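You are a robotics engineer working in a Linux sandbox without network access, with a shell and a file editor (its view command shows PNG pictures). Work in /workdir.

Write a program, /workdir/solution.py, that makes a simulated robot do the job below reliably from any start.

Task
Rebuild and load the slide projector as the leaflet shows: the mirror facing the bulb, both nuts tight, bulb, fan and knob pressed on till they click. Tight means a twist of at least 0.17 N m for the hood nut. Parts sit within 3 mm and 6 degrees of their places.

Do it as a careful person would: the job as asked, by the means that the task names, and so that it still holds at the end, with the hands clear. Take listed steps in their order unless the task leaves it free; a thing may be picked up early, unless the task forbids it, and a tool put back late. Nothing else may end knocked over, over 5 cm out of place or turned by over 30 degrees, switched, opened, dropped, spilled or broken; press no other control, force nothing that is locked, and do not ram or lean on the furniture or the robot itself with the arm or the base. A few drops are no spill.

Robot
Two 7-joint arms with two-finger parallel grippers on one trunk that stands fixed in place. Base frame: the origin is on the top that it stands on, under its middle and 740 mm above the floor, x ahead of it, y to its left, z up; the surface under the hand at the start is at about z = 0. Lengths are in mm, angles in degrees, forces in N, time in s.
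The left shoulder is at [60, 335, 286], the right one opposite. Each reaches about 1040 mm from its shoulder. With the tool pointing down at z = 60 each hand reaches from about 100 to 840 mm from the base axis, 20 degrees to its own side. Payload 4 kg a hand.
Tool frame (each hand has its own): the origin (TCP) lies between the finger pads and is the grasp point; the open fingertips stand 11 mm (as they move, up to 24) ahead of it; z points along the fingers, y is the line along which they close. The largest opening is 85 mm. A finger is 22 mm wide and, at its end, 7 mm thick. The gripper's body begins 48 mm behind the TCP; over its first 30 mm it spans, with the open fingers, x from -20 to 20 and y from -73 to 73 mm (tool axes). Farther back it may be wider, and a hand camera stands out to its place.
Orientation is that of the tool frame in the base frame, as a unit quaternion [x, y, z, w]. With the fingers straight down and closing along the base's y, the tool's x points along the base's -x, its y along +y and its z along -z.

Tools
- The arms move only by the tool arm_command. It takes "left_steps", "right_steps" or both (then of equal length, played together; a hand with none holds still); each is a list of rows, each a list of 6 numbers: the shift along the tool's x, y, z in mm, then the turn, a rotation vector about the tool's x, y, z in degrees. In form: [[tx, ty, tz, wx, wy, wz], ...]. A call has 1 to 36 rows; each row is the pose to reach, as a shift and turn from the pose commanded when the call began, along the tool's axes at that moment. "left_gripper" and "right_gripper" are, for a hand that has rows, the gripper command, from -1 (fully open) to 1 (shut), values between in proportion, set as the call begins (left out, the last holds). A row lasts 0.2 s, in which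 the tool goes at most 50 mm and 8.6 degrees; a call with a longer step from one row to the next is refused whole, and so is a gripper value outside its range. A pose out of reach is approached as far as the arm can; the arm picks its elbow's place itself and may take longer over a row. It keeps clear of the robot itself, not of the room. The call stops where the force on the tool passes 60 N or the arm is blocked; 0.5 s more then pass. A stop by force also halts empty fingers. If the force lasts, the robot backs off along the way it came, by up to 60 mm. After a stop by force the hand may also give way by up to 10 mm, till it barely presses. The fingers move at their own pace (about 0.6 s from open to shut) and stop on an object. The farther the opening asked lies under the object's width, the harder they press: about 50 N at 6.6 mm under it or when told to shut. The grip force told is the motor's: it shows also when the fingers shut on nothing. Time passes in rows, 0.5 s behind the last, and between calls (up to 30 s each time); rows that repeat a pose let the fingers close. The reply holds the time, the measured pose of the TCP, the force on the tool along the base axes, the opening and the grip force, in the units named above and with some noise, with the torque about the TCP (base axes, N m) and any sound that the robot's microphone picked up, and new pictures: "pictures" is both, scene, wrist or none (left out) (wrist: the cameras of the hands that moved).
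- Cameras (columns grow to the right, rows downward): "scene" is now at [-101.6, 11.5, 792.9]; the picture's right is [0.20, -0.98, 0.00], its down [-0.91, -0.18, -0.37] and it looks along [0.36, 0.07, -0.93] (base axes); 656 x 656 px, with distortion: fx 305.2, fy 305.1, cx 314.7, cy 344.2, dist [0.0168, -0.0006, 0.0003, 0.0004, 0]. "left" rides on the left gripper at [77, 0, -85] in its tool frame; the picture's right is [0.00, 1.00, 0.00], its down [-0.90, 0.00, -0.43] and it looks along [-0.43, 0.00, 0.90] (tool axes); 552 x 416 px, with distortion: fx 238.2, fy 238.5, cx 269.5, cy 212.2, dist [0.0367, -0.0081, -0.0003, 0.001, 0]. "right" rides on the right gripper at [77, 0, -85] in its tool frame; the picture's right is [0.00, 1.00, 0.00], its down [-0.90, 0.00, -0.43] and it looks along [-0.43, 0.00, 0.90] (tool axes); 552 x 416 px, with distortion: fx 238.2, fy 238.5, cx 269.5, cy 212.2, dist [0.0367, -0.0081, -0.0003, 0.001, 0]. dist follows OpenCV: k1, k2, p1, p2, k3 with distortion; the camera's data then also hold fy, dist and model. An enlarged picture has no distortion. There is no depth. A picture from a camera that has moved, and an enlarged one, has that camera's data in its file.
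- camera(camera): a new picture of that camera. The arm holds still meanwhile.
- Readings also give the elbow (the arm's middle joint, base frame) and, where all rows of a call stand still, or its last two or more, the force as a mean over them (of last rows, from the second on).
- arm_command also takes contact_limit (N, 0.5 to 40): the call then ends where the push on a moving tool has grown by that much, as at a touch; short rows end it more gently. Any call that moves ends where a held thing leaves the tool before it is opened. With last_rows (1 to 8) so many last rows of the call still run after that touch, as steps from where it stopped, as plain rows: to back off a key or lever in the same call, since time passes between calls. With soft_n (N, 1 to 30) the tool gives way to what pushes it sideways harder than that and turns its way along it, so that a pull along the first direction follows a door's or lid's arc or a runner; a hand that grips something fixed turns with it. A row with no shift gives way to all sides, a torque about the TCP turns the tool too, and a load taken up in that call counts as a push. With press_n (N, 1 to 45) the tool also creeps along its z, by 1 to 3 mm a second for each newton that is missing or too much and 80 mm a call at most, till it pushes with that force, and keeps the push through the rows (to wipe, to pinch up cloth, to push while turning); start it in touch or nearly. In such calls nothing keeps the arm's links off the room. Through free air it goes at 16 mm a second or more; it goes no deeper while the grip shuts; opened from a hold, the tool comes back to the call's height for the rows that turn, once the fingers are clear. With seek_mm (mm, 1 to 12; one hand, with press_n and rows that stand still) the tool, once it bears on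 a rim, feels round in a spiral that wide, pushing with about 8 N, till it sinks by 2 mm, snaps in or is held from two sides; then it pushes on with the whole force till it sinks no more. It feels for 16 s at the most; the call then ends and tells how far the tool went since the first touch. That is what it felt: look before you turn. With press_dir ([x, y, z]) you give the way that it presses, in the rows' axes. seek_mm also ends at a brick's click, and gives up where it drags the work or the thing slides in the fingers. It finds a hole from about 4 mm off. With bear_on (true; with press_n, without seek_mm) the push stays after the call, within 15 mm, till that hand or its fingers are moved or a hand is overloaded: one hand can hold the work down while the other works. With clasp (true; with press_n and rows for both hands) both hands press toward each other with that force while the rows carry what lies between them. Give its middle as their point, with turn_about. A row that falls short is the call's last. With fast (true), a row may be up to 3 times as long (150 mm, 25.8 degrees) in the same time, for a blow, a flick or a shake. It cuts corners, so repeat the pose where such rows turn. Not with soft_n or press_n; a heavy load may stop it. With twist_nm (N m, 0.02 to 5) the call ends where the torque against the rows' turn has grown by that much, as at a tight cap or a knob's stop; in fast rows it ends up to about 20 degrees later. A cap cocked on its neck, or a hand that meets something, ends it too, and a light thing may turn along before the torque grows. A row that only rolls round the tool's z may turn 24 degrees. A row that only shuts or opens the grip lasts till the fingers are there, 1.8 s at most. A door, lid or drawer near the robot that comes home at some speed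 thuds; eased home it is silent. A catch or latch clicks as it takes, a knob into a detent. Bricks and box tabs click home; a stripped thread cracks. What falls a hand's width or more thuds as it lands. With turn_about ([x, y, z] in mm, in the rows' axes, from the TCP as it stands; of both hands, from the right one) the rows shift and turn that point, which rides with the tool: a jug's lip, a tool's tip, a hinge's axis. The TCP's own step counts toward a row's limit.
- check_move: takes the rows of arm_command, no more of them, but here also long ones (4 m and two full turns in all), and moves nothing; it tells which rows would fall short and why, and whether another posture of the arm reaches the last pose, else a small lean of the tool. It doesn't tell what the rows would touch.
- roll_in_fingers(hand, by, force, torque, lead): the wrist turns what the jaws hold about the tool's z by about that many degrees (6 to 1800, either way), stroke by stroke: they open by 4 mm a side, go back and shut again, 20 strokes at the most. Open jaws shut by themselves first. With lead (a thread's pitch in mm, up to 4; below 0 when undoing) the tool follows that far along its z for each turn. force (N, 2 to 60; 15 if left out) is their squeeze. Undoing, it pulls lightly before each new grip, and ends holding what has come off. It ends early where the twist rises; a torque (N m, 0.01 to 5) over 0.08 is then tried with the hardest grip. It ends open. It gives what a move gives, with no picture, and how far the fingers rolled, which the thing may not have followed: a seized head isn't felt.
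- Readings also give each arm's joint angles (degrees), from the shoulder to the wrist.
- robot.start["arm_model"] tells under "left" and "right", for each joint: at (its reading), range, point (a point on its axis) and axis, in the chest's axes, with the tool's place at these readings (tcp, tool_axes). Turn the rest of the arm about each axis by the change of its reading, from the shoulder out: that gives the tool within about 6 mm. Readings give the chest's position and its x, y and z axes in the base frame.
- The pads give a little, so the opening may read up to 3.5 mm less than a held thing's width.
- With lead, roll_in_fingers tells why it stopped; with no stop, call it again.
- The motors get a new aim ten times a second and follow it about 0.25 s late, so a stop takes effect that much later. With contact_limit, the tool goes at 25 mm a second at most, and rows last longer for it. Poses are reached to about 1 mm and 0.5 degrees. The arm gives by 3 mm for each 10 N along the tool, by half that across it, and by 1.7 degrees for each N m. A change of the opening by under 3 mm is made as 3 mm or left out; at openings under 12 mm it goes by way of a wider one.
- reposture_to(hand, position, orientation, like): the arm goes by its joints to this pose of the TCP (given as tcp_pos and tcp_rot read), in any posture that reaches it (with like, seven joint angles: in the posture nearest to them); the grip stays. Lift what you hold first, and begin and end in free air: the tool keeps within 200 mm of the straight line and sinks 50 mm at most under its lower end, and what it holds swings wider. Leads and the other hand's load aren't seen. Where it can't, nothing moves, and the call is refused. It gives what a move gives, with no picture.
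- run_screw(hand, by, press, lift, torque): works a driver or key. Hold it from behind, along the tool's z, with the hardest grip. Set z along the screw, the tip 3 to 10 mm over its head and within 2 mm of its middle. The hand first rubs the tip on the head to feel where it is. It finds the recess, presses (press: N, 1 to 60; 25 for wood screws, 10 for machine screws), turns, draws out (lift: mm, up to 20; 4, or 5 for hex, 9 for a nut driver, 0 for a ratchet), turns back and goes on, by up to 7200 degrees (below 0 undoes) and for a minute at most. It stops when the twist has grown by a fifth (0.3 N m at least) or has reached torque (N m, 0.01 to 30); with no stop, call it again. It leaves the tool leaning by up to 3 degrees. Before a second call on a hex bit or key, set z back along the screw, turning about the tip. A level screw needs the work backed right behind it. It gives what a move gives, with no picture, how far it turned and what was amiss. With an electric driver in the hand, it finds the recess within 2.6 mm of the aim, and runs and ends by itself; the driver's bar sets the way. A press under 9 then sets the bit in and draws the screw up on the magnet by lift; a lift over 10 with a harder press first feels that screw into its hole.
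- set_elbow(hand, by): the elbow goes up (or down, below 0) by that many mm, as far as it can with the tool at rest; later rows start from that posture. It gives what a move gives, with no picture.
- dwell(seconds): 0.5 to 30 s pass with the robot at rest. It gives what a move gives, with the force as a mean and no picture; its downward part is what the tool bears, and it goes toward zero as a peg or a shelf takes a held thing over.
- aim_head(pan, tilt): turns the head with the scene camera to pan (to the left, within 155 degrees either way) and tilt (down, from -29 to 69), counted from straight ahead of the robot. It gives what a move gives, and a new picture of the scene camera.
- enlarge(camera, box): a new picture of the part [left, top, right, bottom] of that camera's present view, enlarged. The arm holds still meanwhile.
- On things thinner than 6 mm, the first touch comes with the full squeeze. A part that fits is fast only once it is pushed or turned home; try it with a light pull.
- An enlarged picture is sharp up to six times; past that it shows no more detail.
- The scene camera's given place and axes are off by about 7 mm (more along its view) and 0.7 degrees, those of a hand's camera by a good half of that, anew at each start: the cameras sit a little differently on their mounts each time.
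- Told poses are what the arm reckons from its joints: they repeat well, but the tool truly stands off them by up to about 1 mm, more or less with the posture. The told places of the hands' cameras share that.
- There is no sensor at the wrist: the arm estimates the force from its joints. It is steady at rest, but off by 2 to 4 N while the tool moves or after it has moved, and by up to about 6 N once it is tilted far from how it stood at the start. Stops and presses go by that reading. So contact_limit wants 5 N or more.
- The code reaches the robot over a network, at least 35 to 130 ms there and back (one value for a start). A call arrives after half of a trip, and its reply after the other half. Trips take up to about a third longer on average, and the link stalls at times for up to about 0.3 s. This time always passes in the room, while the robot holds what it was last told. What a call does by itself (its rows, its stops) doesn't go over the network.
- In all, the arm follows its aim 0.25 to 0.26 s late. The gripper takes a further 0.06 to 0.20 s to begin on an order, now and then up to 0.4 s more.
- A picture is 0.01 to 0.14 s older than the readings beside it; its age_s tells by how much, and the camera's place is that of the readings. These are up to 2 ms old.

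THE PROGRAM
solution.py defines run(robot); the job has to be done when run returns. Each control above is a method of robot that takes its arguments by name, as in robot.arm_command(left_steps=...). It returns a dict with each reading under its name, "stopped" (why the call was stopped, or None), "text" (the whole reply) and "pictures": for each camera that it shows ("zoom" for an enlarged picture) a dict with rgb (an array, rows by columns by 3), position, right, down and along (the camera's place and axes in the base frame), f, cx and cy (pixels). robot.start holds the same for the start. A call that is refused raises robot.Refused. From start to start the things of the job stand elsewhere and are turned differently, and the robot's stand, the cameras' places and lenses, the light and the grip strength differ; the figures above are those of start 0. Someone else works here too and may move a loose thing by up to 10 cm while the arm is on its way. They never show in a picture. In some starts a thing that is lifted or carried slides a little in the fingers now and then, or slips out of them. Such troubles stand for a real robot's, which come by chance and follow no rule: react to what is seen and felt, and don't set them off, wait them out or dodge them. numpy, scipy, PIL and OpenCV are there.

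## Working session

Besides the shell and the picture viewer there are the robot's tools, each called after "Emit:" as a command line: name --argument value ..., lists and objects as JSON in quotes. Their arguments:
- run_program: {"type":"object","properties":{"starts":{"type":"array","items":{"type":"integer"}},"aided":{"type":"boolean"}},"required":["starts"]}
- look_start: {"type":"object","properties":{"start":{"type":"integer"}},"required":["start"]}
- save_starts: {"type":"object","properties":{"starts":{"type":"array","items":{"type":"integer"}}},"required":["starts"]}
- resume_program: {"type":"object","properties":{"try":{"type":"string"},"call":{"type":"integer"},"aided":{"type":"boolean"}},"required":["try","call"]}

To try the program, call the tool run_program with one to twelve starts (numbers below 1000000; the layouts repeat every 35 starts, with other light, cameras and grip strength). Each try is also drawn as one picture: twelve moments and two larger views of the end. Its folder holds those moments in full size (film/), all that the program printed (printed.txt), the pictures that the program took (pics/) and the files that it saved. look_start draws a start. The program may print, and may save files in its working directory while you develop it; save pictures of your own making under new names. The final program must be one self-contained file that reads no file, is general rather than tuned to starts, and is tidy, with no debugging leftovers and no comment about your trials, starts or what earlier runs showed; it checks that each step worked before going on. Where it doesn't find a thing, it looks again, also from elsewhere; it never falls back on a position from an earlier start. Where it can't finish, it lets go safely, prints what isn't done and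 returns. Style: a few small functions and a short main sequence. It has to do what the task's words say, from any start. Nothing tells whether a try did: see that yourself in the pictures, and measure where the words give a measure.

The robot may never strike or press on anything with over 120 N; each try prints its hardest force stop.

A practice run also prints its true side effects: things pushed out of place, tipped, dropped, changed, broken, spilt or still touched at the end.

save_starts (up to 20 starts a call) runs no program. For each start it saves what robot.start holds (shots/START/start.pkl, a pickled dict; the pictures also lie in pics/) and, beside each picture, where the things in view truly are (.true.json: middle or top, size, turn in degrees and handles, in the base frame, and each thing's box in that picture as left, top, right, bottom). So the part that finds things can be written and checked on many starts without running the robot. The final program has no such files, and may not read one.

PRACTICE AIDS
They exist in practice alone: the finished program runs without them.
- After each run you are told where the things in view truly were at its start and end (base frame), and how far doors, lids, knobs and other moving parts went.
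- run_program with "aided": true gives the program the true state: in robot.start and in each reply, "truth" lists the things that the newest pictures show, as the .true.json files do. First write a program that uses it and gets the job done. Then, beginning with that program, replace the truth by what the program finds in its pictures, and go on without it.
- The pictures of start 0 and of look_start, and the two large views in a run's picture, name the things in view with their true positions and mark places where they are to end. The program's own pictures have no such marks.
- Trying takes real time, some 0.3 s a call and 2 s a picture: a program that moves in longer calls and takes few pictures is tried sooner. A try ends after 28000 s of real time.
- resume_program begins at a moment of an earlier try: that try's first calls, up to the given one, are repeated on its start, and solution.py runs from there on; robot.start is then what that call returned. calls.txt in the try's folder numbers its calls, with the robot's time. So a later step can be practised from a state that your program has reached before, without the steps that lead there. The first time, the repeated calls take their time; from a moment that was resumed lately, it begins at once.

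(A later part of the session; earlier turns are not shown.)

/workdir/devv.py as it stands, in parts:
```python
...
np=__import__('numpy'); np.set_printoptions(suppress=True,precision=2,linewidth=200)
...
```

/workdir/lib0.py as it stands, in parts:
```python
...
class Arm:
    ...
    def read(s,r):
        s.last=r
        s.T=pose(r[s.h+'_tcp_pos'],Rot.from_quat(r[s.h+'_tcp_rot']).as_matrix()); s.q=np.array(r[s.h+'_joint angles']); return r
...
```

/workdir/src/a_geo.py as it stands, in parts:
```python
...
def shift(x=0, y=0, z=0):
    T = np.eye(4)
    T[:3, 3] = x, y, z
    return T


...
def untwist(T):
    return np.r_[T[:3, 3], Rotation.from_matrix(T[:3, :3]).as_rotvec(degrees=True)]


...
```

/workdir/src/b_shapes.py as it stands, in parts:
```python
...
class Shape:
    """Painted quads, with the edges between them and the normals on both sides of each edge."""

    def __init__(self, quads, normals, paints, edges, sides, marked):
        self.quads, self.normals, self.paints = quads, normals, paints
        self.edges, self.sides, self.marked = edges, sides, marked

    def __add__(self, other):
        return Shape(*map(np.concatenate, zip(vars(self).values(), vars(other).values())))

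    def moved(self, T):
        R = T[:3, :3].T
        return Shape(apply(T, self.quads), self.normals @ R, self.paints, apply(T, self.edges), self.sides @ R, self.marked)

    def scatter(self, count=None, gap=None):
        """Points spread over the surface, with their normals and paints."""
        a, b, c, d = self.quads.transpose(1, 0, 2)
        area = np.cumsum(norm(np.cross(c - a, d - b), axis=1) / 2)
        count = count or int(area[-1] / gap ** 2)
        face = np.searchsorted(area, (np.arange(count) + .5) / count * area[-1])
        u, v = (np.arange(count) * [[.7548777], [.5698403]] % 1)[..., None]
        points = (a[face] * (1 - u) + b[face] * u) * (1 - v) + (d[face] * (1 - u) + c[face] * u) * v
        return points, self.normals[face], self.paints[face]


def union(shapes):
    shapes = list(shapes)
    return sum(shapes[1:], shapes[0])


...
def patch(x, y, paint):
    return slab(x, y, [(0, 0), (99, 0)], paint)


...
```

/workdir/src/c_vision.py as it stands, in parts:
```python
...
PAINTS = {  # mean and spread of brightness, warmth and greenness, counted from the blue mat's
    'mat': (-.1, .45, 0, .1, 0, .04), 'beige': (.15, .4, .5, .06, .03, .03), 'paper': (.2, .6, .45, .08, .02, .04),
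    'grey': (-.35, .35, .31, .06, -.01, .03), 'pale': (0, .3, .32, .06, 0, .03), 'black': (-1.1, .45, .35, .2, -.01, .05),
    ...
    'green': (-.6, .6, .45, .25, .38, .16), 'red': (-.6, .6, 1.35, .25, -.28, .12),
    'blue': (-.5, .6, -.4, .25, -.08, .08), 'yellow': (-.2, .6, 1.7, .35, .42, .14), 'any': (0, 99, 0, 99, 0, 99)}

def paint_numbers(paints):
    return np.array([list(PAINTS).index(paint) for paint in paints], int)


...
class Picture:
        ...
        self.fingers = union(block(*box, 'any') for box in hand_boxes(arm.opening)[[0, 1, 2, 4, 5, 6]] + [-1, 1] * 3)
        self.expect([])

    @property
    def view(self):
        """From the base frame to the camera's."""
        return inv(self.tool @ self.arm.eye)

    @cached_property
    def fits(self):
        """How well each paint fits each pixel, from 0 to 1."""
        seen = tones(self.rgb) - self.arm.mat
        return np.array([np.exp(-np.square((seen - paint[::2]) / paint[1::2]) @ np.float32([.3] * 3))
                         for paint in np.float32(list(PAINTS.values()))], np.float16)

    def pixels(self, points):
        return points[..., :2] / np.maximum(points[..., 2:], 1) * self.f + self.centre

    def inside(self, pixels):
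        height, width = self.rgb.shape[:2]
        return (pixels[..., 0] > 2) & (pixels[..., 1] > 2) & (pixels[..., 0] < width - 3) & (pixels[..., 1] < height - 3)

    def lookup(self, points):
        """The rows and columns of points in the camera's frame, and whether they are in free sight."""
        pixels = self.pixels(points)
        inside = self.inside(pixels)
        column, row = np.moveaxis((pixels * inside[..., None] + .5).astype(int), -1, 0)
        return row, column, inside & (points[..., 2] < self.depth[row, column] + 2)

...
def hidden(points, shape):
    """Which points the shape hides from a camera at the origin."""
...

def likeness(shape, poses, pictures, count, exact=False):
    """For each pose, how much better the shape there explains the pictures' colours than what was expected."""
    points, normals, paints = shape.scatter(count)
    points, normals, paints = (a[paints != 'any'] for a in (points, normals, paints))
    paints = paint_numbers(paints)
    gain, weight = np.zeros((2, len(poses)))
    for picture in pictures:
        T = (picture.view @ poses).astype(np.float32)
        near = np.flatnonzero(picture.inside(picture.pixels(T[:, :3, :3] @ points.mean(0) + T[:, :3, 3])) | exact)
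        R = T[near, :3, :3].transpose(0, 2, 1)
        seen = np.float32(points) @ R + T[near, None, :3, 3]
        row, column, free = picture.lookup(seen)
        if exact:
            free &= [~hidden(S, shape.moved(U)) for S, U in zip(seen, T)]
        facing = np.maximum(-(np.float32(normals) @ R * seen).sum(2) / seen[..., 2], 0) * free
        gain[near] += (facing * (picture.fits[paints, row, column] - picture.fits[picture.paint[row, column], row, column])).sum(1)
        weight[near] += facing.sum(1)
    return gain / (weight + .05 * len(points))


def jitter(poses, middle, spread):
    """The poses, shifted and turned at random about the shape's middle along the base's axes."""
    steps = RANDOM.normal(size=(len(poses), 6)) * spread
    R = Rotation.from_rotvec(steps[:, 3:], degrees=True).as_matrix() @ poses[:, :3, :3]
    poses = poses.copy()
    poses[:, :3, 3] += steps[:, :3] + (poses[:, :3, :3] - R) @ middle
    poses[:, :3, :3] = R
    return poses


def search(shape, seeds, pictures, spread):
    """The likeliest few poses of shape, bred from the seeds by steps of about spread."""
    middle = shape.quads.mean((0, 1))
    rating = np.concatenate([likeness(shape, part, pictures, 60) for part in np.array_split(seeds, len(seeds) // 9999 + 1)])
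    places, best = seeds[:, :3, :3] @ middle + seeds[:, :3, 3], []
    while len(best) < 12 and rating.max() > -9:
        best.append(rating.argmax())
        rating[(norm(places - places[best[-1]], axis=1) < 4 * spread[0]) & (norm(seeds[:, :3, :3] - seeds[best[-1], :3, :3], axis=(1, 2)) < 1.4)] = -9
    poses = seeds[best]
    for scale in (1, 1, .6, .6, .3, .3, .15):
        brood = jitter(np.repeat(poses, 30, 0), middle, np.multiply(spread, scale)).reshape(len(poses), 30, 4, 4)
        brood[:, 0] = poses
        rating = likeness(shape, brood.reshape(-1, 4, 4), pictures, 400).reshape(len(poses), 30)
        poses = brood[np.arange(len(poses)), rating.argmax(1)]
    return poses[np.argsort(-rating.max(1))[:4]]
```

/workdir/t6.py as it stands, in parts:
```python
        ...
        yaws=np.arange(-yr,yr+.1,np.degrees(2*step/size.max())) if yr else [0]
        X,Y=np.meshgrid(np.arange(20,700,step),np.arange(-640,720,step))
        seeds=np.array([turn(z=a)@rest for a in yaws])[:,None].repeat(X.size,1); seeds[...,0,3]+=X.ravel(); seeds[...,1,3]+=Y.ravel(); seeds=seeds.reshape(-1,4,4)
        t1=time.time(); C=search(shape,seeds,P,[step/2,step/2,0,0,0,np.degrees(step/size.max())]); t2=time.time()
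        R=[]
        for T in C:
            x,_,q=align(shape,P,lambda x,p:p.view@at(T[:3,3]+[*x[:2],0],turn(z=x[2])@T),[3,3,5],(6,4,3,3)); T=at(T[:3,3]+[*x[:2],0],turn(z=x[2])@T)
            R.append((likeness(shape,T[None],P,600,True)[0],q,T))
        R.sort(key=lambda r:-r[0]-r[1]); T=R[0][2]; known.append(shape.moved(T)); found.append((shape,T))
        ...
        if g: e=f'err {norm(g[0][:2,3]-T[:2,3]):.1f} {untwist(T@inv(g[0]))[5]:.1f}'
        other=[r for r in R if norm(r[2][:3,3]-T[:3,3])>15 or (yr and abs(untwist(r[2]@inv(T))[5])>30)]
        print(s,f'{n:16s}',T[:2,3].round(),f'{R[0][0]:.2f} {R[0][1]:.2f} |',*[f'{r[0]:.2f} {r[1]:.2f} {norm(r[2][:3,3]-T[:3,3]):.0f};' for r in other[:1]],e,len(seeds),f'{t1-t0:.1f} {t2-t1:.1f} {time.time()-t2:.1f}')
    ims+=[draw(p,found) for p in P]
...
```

View /workdir/tmp/m.png

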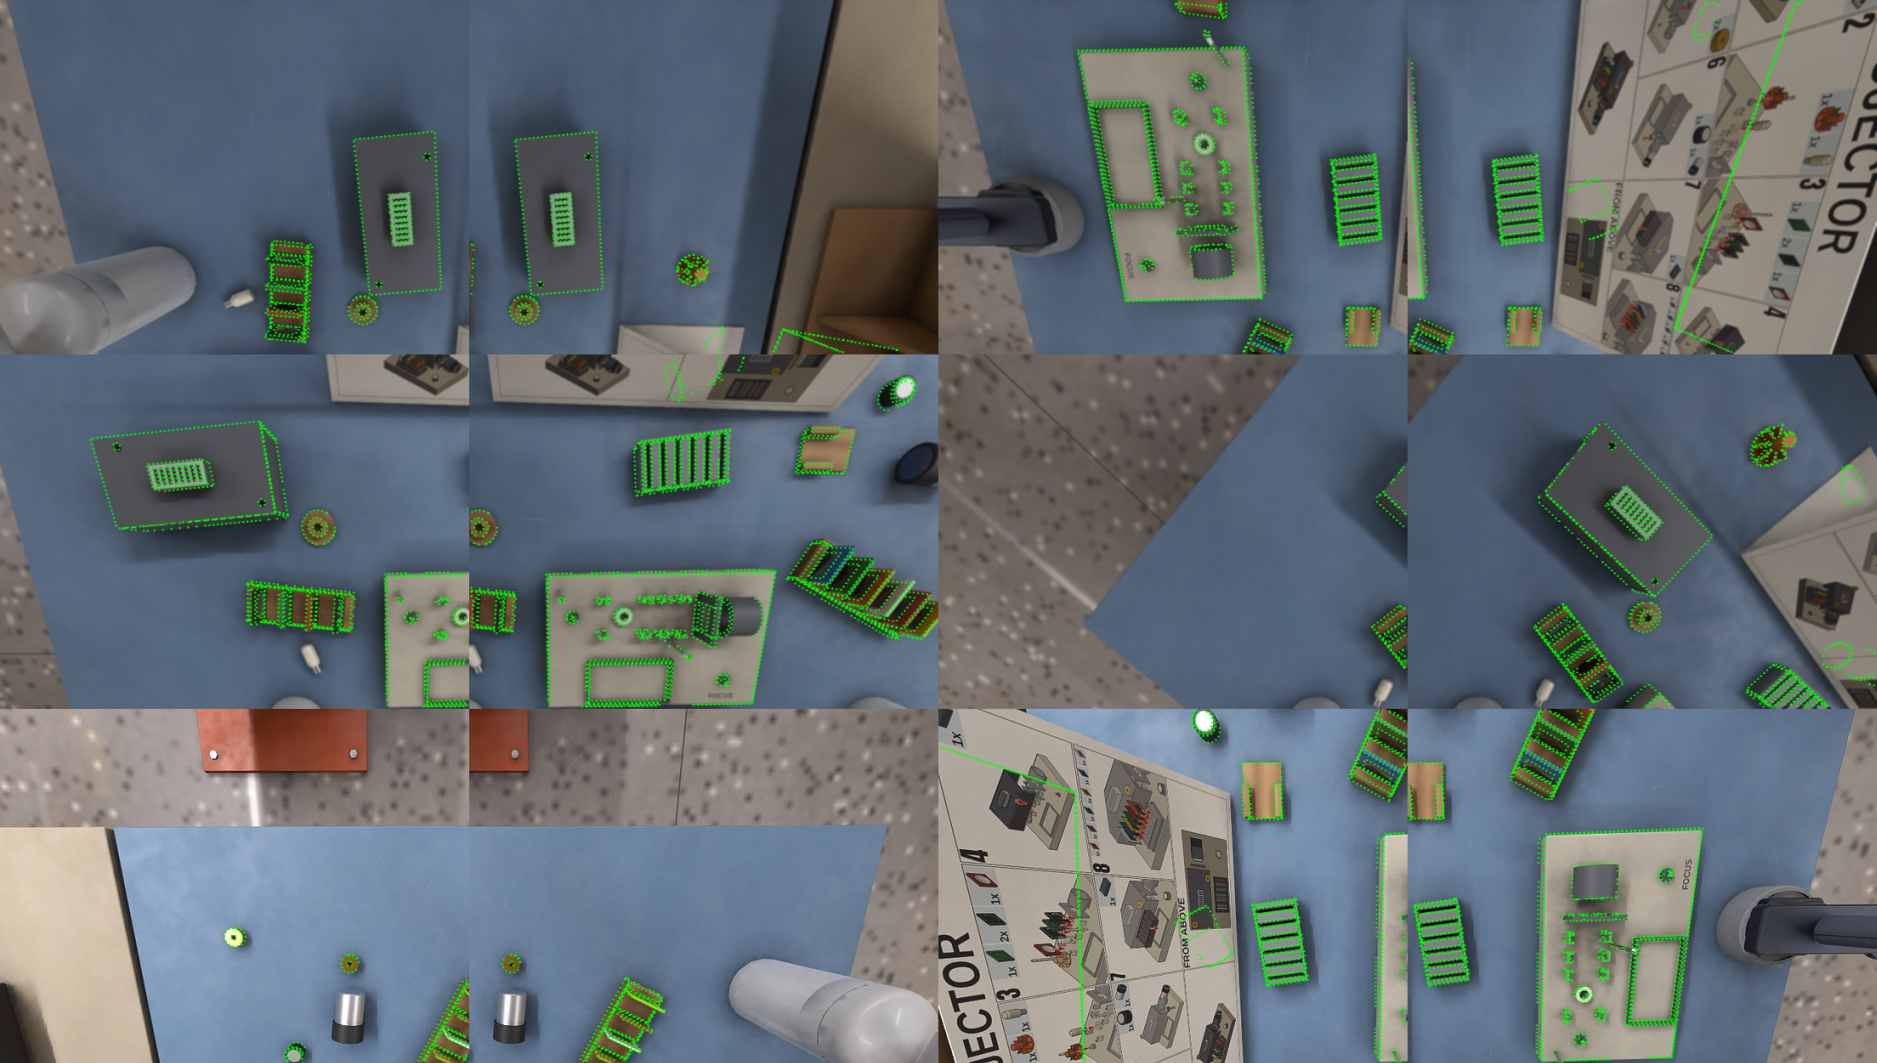

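```bash
cd /workdir; python3 - <<'E'
s=open('src/c_vision.py').read()
a=s.index('def likeness'); b=s.index('def jitter')
s=s[:a]+'''def likeness(shape, poses, pictures, count, exact=False):
    """For each pose, how much better the shape there explains the pictures' colours than what was expected."""
    points, normals, paints = shape.scatter(count)
    points, normals, paints = (a[paints != 'any'] for a in (np.float32(points), np.float32(normals), paints))
    paints = paint_numbers(paints)
    gain, weight = np.zeros((2, len(poses)))
    for picture in pictures:
        T = np.float32(picture.view @ poses)
        near = np.flatnonzero(picture.inside(picture.pixels(T[:, :3, :3] @ points.mean(0) + T[:, :3, 3])) | (len(T) < 999))
        R = T[near, :3, :3].transpose(0, 2, 1)
        seen = points @ R + T[near, None, :3, 3]
        row, column, free = picture.lookup(seen)
        if exact:
            free &= [~hidden(S, shape.moved(U)) for S, U in zip(seen, T)]
        facing = np.maximum(-(normals @ R * seen).sum(2) / seen[..., 2], 0) * free
        gain[near] += (facing * (picture.fits[paints, row, column] - picture.explained(row, column))).sum(1)
        weight[near] += facing.sum(1)
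    return gain / (weight + .05 * len(points))


def spill(shape, poses, pictures):
    """For each pose, how much of what lies just outside the shape's outline is not as expected."""
    compass = np.array([(np.cos(a), np.sin(a)) for a in np.arange(.1, 6.3, np.pi / 6)])
    odd, total = np.zeros((2, len(poses)))
    for picture in pictures:
        T = picture.view @ poses
        seen = shape.corners @ T[:, :3, :3].transpose(0, 2, 1) + T[:, None, :3, 3]
        rim = np.take_along_axis(seen, (picture.pixels(seen) @ compass.T).argmax(1)[..., None], 1)
        row, column, free = picture.lookup(rim + np.c_[compass * 4, [0] * len(compass)])
        odd += (free * (1 - picture.explained(row, column))).sum(1)
        total += free.sum(1)
    return (odd + 1) / (total + 2)


'''+s[b:]
a=s.index('def search')
s=s[:a]+'''def search(shape, seeds, pictures, spread):
    """The likeliest few poses of shape, bred from the seeds by steps of about spread."""
    middle = shape.corners.mean(0)
    for count, keep in ((12, 30000), (80, 900)):
        if len(seeds) > keep:
            rating = np.concatenate([likeness(shape, part, pictures, count) for part in np.array_split(seeds, len(seeds) // 9999 + 1)])
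            seeds = seeds[np.argsort(-rating)[:keep]]
    rating = likeness(shape, seeds, pictures, 200) - spill(shape, seeds, pictures) / 2
    places, best = seeds[:, :3, :3] @ middle + seeds[:, :3, 3], []
    while len(best) < 10 and rating.max() > -9:
        best.append(rating.argmax())
        alike = norm(seeds[:, :3, :3] - seeds[best[-1], :3, :3], axis=(1, 2)) < 1.4
        rating[alike & (norm(places - places[best[-1]], axis=1) < 4 * spread[0])] = -9
    poses = seeds[best]
    for scale in (1, 1, .6, .6, .3, .3, .15):
        brood = jitter(np.repeat(poses, 30, 0), middle, np.multiply(spread, scale))
        brood[::30] = poses
        rating = (likeness(shape, brood, pictures, 400) - spill(shape, brood, pictures) / 2).reshape(-1, 30)
        poses = brood[np.arange(0, len(brood), 30) + rating.argmax(1)]
    return poses[np.argsort(-rating.max(1))[:4]]
'''
s=s.replace('''    def pixels(self''','''    def explained(self, row, column):
        return self.fits[self.paint[row, column], row, column]

    def pixels(self''')
open('src/c_vision.py','w').write(s)
s=open('src/b_shapes.py').read()
s=s.replace("zip(vars(self).values(), vars(other).values())))","zip(self.arrays, other.arrays)))")
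s=s.replace('''    def __init__(self, quads, normals, paints, edges, sides, marked):
        self.quads, self.normals, self.paints = quads, normals, paints
        self.edges, self.sides, self.marked = edges, sides, marked
''','''    def __init__(self, *arrays):
        self.quads, self.normals, self.paints, self.edges, self.sides, self.marked = self.arrays = arrays
''')
s=s.replace('''    def scatter(''','''    @cached_property
    def corners(self):
        """The outermost points."""
        points = self.quads.reshape(-1, 3)
        return np.unique(points[(points @ np.transpose(list(itertools.product((-1, 0, 1), repeat=3)))).argmax(0)], axis=0)

    def scatter(''')
s=s.replace('''    shapes = list(shapes)
    return sum(shapes[1:], shapes[0])''','''    return Shape(*map(np.concatenate, zip(*(shape.arrays for shape in shapes))))''').replace("return Shape(*map(np.concatenate, zip(self.arrays, other.arrays)))","return union([self, other])")
open('src/b_shapes.py','w').write(s)
s=open('t6.py').read()
s=s.replace("likeness(shape,T[None],P,600,True)[0],q","likeness(shape,T[None],P,600,True)[0]-spill(shape,T[None],P)[0]/2,q")
s=s.replace("abs(untwist(r[2]@inv(T))[5])>30)","abs(untwist(r[2]@inv(T))[5])>30 and n in('lamp hood','projection lens','projector bulb','projector body'))")
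s=s.replace("        print(s,f'{n:16s}'","        if R[0][0]<.35 or R[0][1]<.5 or (other and sum(other[0][:2])>sum(R[0][:2])-.3 and n!='hood nut') or (g and n!='hood nut' and norm(g[0][:2,3]-T[:2,3])>4) or n=='leaflet': print(s,f'{n:16s}'")
open('t6.py','w').write(s)
E
(time python3 t6.py 0 1 2 3 4 5 > tmp/o1) 2>&1 | grep real & python3 t6.py 6 7 8 9 10 11 > tmp/o2; wait; cat tmp/o1 tmp/o2
```

```text
real	4m19.868s
0 leaflet          [547.  90.] 0.66 0.29 | 0.58 0.18 35;  4620 0.2 1.4 0.2
0 lamp hood        [396. 475.] 0.67 0.75 | 0.65 0.74 0; err 1.1 0.7 43732 0.1 2.3 0.2
0 projection lens  [529. 236.] 0.31 0.24 | 0.30 0.19 25; err 552.1 -26.8 134560 0.3 2.9 0.2
0 projector bulb   [512. 296.] 0.55 0.31 | 0.56 0.22 198; err 39.9 -179.1 1072768 0.4 9.5 0.2
1 leaflet          [498.  46.] 0.63 0.71 | 0.59 0.15 58;  4620 0.1 1.5 0.2
1 lamp hood        [406. 420.] 0.61 0.74 | 0.62 0.71 0; err 0.8 0.6 43732 0.1 2.3 0.2
1 orange fan       [604. 344.] 0.24 0.72 | err 1.4 -47.4 99944 0.3 2.9 0.2
2 leaflet          [524. -48.] 0.65 0.68 | 0.63 0.23 50;  4620 0.2 1.1 0.2
2 lamp hood        [454. 369.] 0.59 0.77 | 0.59 0.76 0; err 2.1 0.4 43732 0.1 1.8 0.2
3 leaflet          [545.  79.] 0.62 0.23 | 0.55 0.28 24;  4620 0.1 1.1 0.1
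3 lamp hood        [538. 518.] 0.61 0.71 | 0.55 0.72 0; err 1.6 -180.0 43732 0.1 1.8 0.2
3 hood nut         [ 592. -158.] -0.15 0.73 | -0.20 0.36 211;  24642 0.3 1.3 0.1
4 leaflet          [519.  40.] 0.62 0.72 | 0.56 0.24 90;  4620 0.2 1.1 0.1
4 lamp hood        [443. 448.] 0.64 0.77 | 0.63 0.78 0; err 1.3 179.9 43732 0.1 1.7 0.2
4 projection lens  [ 546. -384.] 0.47 0.74 | 0.41 0.27 1163; err 4.4 1.6 134560 0.2 2.5 0.2
5 leaflet          [526.  51.] 0.62 0.74 | 0.59 0.36 32;  4620 0.2 1.2 0.2
5 lamp hood        [596. 388.] 0.40 0.72 | 0.38 0.73 0; err 2.4 -180.0 43732 0.1 1.9 0.2
5 projection lens  [188. 711.] 0.40 0.12 | 0.37 0.13 85; err 1133.9 161.4 134560 0.2 2.2 0.1
5 focus knob       [ 515. -314.] 0.33 0.63 | 0.29 0.56 308;  19110 0.3 1.3 0.1
6 leaflet          [553. -51.] 0.57 0.30 | 0.55 0.21 100;  4620 0.2 1.7 0.2
6 lamp hood        [532. 320.] 0.49 0.51 | 0.42 0.46 1; err 5.0 -0.3 43732 0.2 1.9 0.2
6 orack            [152. 150.] 0.49 0.57 | 0.15 0.44 26; err 4.0 3.6 187460 0.2 1.8 0.3
6 projector bulb   [517. -28.] 0.48 0.30 | 0.49 0.20 54; err 131.1 87.5 1072768 0.4 6.8 0.1
7 leaflet          [521. 156.] 0.61 0.58 | 0.51 0.11 883;  4620 0.2 1.1 0.1
7 lamp hood        [545. 525.] 0.54 0.70 | 0.55 0.68 0; err 2.1 -179.2 43732 0.1 1.7 0.1
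7 projection lens  [ 590. -471.] 0.11 0.26 | 0.17 0.13 513; err 321.6 73.6 134560 0.2 2.6 0.2
7 focus knob       [319. -46.] 0.19 0.25 | 0.25 0.06 560; err 253.6 -55.2 19110 0.2 1.3 0.1
8 leaflet          [550. 137.] 0.59 0.22 | 0.55 0.26 897;  4620 0.1 1.1 0.1
8 lamp hood        [540. 472.] 0.48 0.56 | 0.47 0.53 0; err 3.1 1.2 43732 0.1 1.8 0.2
8 projection lens  [524. 177.] 0.15 0.24 | 0.12 0.21 760; err 420.1 -70.0 134560 0.2 2.1 0.1
8 projector bulb   [495. 333.] 0.36 0.40 | 0.38 0.08 218; err 357.3 -122.9 1072768 0.4 8.0 0.1
8 focus knob       [113. 160.] 0.45 0.63 | 0.12 0.39 400; err 4.3 108.0 19110 0.3 1.4 0.1
9 leaflet          [523.  28.] 0.60 0.26 | 0.60 0.21 57;  4620 0.2 1.2 0.2
9 lamp hood        [587. 400.] 0.46 0.79 | 0.45 0.75 0; err 1.3 -0.2 43732 0.1 1.8 0.1
10 leaflet          [564.  30.] 0.59 0.32 | 0.62 0.26 38;  4620 0.2 1.1 0.2
10 lamp hood        [498. 378.] 0.60 0.63 | 0.53 0.60 0; err 2.9 0.9 43732 0.1 1.8 0.2
10 projection lens  [301. 709.] 0.42 0.17 | 0.39 0.18 21; err 971.7 -170.3 134560 0.2 2.1 0.1
10 projector bulb   [518.  61.] 0.59 0.18 | 0.60 0.14 16; err 382.7 96.2 1072768 0.5 8.3 0.1
11 leaflet          [544.  29.] 0.64 0.28 | 0.56 0.25 67;  4620 0.1 1.0 0.1
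11 lamp hood        [550. 369.] 0.50 0.85 | 0.41 0.80 0; err 0.5 0.0 43732 0.1 1.6 0.1
```

```bash
cd /workdir; python3 - <<'E'
s=open('src/c_vision.py').read()
s=s.replace("""    'mat': (-.1, .45, 0, .1, 0, .04), 'beige'""","""    'any': (0, 99, 0, 99, 0, 99), 'mat': (-.1, .5, 0, .1, 0, .04),
    'beige'""").replace(""", 'any': (0, 99, 0, 99, 0, 99)}""","}")
open('src/c_vision.py','w').write(s)
s=open('src/b_shapes.py').read()
s=s.replace("TRUNK =","MAT = union(patch(20, 31, 'mat').moved(shift(x, y, -1)) for x in range(-380, 381, 40) for y in range(-589, 590, 62))\nTRUNK =")
open('src/b_shapes.py','w').write(s)
s=open('t6.py').read()
s=s.replace("L=[(","L=[('mat',MAT,I,0),(")
s=s.replace("X,Y=np.meshgrid(np.arange(20,700,step),np.arange(-640,720,step))","X,Y=np.meshgrid(np.arange(20,700,step),np.arange(-640,720,step)) if n!='mat' else np.meshgrid(np.arange(250,400,step),np.arange(-250,250,step))")
s=s.replace("n in('lamp hood','proj","n in('proj").replace("or n=='leaflet'","or n in('leaflet','mat')")
s=s.replace("t1=time.time(); C=search(","t1=time.time(); C=search(").replace("        for T in C:","        if n=='mat': print(C[0][:2,3],untwist(C[0])[5],time.time()-t0); known.append(shape.moved(C[0])); continue\n        for T in C:")
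open('t6.py','w').write(s)
E
export OMP_NUM_THREADS=1 OPENBLAS_NUM_THREADS=1; (time python3 t6.py 0 1 2 3 4 5 > tmp/o1) 2>&1 | grep real & python3 t6.py 6 7 8 9 10 11 > tmp/o2; wait; cat tmp/o1 tmp/o2
```

```text
real	4m27.863s
[353.37  73.22] 2.4903964614983445 2.7221906185150146
0 leaflet          [502.  78.] 0.53 0.66 | 0.49 0.32 24;  4620 0.4 1.5 0.2
0 projector bulb   [543. 324.] 0.53 0.74 | 0.09 1.00 325; err 3.1 0.7 1072768 0.7 9.0 0.2
0 focus knob       [ 392. -245.] 0.10 0.88 | 0.36 0.61 375; err 375.0 -144.3 19110 0.6 1.8 0.1
[272.25  56.09] 0.6829036987339545 2.836287021636963
1 leaflet          [498.  46.] 0.41 0.71 | 0.30 0.35 42;  4620 0.4 1.5 0.2
1 orange fan       [604. 344.] 0.26 0.74 | err 1.2 48.0 99944 0.5 2.7 0.2
[342.17 -50.57] -0.39779595689476377 1.9752771854400635
2 leaflet          [524. -59.] 0.37 0.62 | 0.36 0.25 26;  4620 0.3 1.0 0.1
[299.78 149.27] 0.3488032630157447 2.148616075515747
3 leaflet          [523.  97.] 0.33 0.77 | 0.27 0.66 21;  4620 0.3 1.2 0.2
3 hood nut         [316. 119.] -0.08 1.00 | -0.05 0.00 303;  24642 0.5 1.4 0.1
[317.27  55.6 ] -2.6589542638392345 2.1713409423828125
4 projector body   [285.  97.] 0.66 0.31 | 0.67 0.27 2; err 0.4 180.0 58520 0.2 2.2 0.9
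4 leaflet          [519.  40.] 0.37 0.72 |  4620 0.3 1.2 0.2
4 hood nut         [ 382. -308.] 0.47 0.49 | -0.11 0.91 665;  24642 0.5 1.3 0.1
[337.09  51.75] 0.39073498764393905 2.1480534076690674
5 leaflet          [525.  50.] 0.39 0.73 | 0.26 0.50 42;  4620 0.3 1.2 0.2
5 focus knob       [ 515. -314.] 0.32 0.63 | 0.30 0.64 313;  19110 0.5 1.3 0.1
[333.79 -28.7 ] 0.3382718356044464 2.0831220149993896
6 leaflet          [518. -38.] 0.39 0.69 | 0.26 0.22 76;  4620 0.3 1.1 0.2
6 lamp hood        [532. 320.] 0.49 0.51 | err 5.0 -0.4 43732 0.3 1.8 0.2
6 orack            [151. 149.] 0.49 0.60 | 0.14 0.43 25; err 4.6 -177.9 187460 0.4 1.8 0.2
6 focus knob       [ 165. -296.] 0.39 0.64 | 0.22 0.53 361;  19110 0.5 1.4 0.1
[267.85 160.05] 0.7711175656254426 2.056523323059082
7 leaflet          [520. 167.] 0.21 0.63 | 0.18 0.60 20;  4620 0.3 1.1 0.2
[329.46 222.3 ] -0.8426709913940742 2.001021385192871
8 leaflet          [505. 126.] 0.43 0.63 | 0.32 0.52 29;  4620 0.3 1.1 0.2
8 projector bulb   [466. 317.] 0.37 0.76 | 0.48 0.64 346; err 347.8 156.9 1072768 0.6 6.8 0.1
8 focus knob       [113. 160.] 0.45 0.62 | -0.11 0.44 429; err 4.3 152.2 19110 0.5 1.3 0.1
[319.95  68.37] -3.2706053529643913 2.0404951572418213
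9 leaflet          [506.  48.] 0.41 0.68 | 0.34 0.39 39;  4620 0.3 1.1 0.2
[342.79  45.77] -0.34570421910128396 2.170259475708008
10 leaflet          [521.  21.] 0.41 0.69 | 0.32 0.22 47;  4620 0.4 1.2 0.2
10 projection lens  [ 354. -263.] 0.29 0.60 | 0.16 0.24 4; err 2.2 -0.5 134560 0.4 2.2 0.2
[338.47  48.4 ] -0.5099943152798927 2.203308582305908
11 leaflet          [522.  51.] 0.38 0.56 | 0.30 0.21 48;  4620 0.3 1.2 0.2
```

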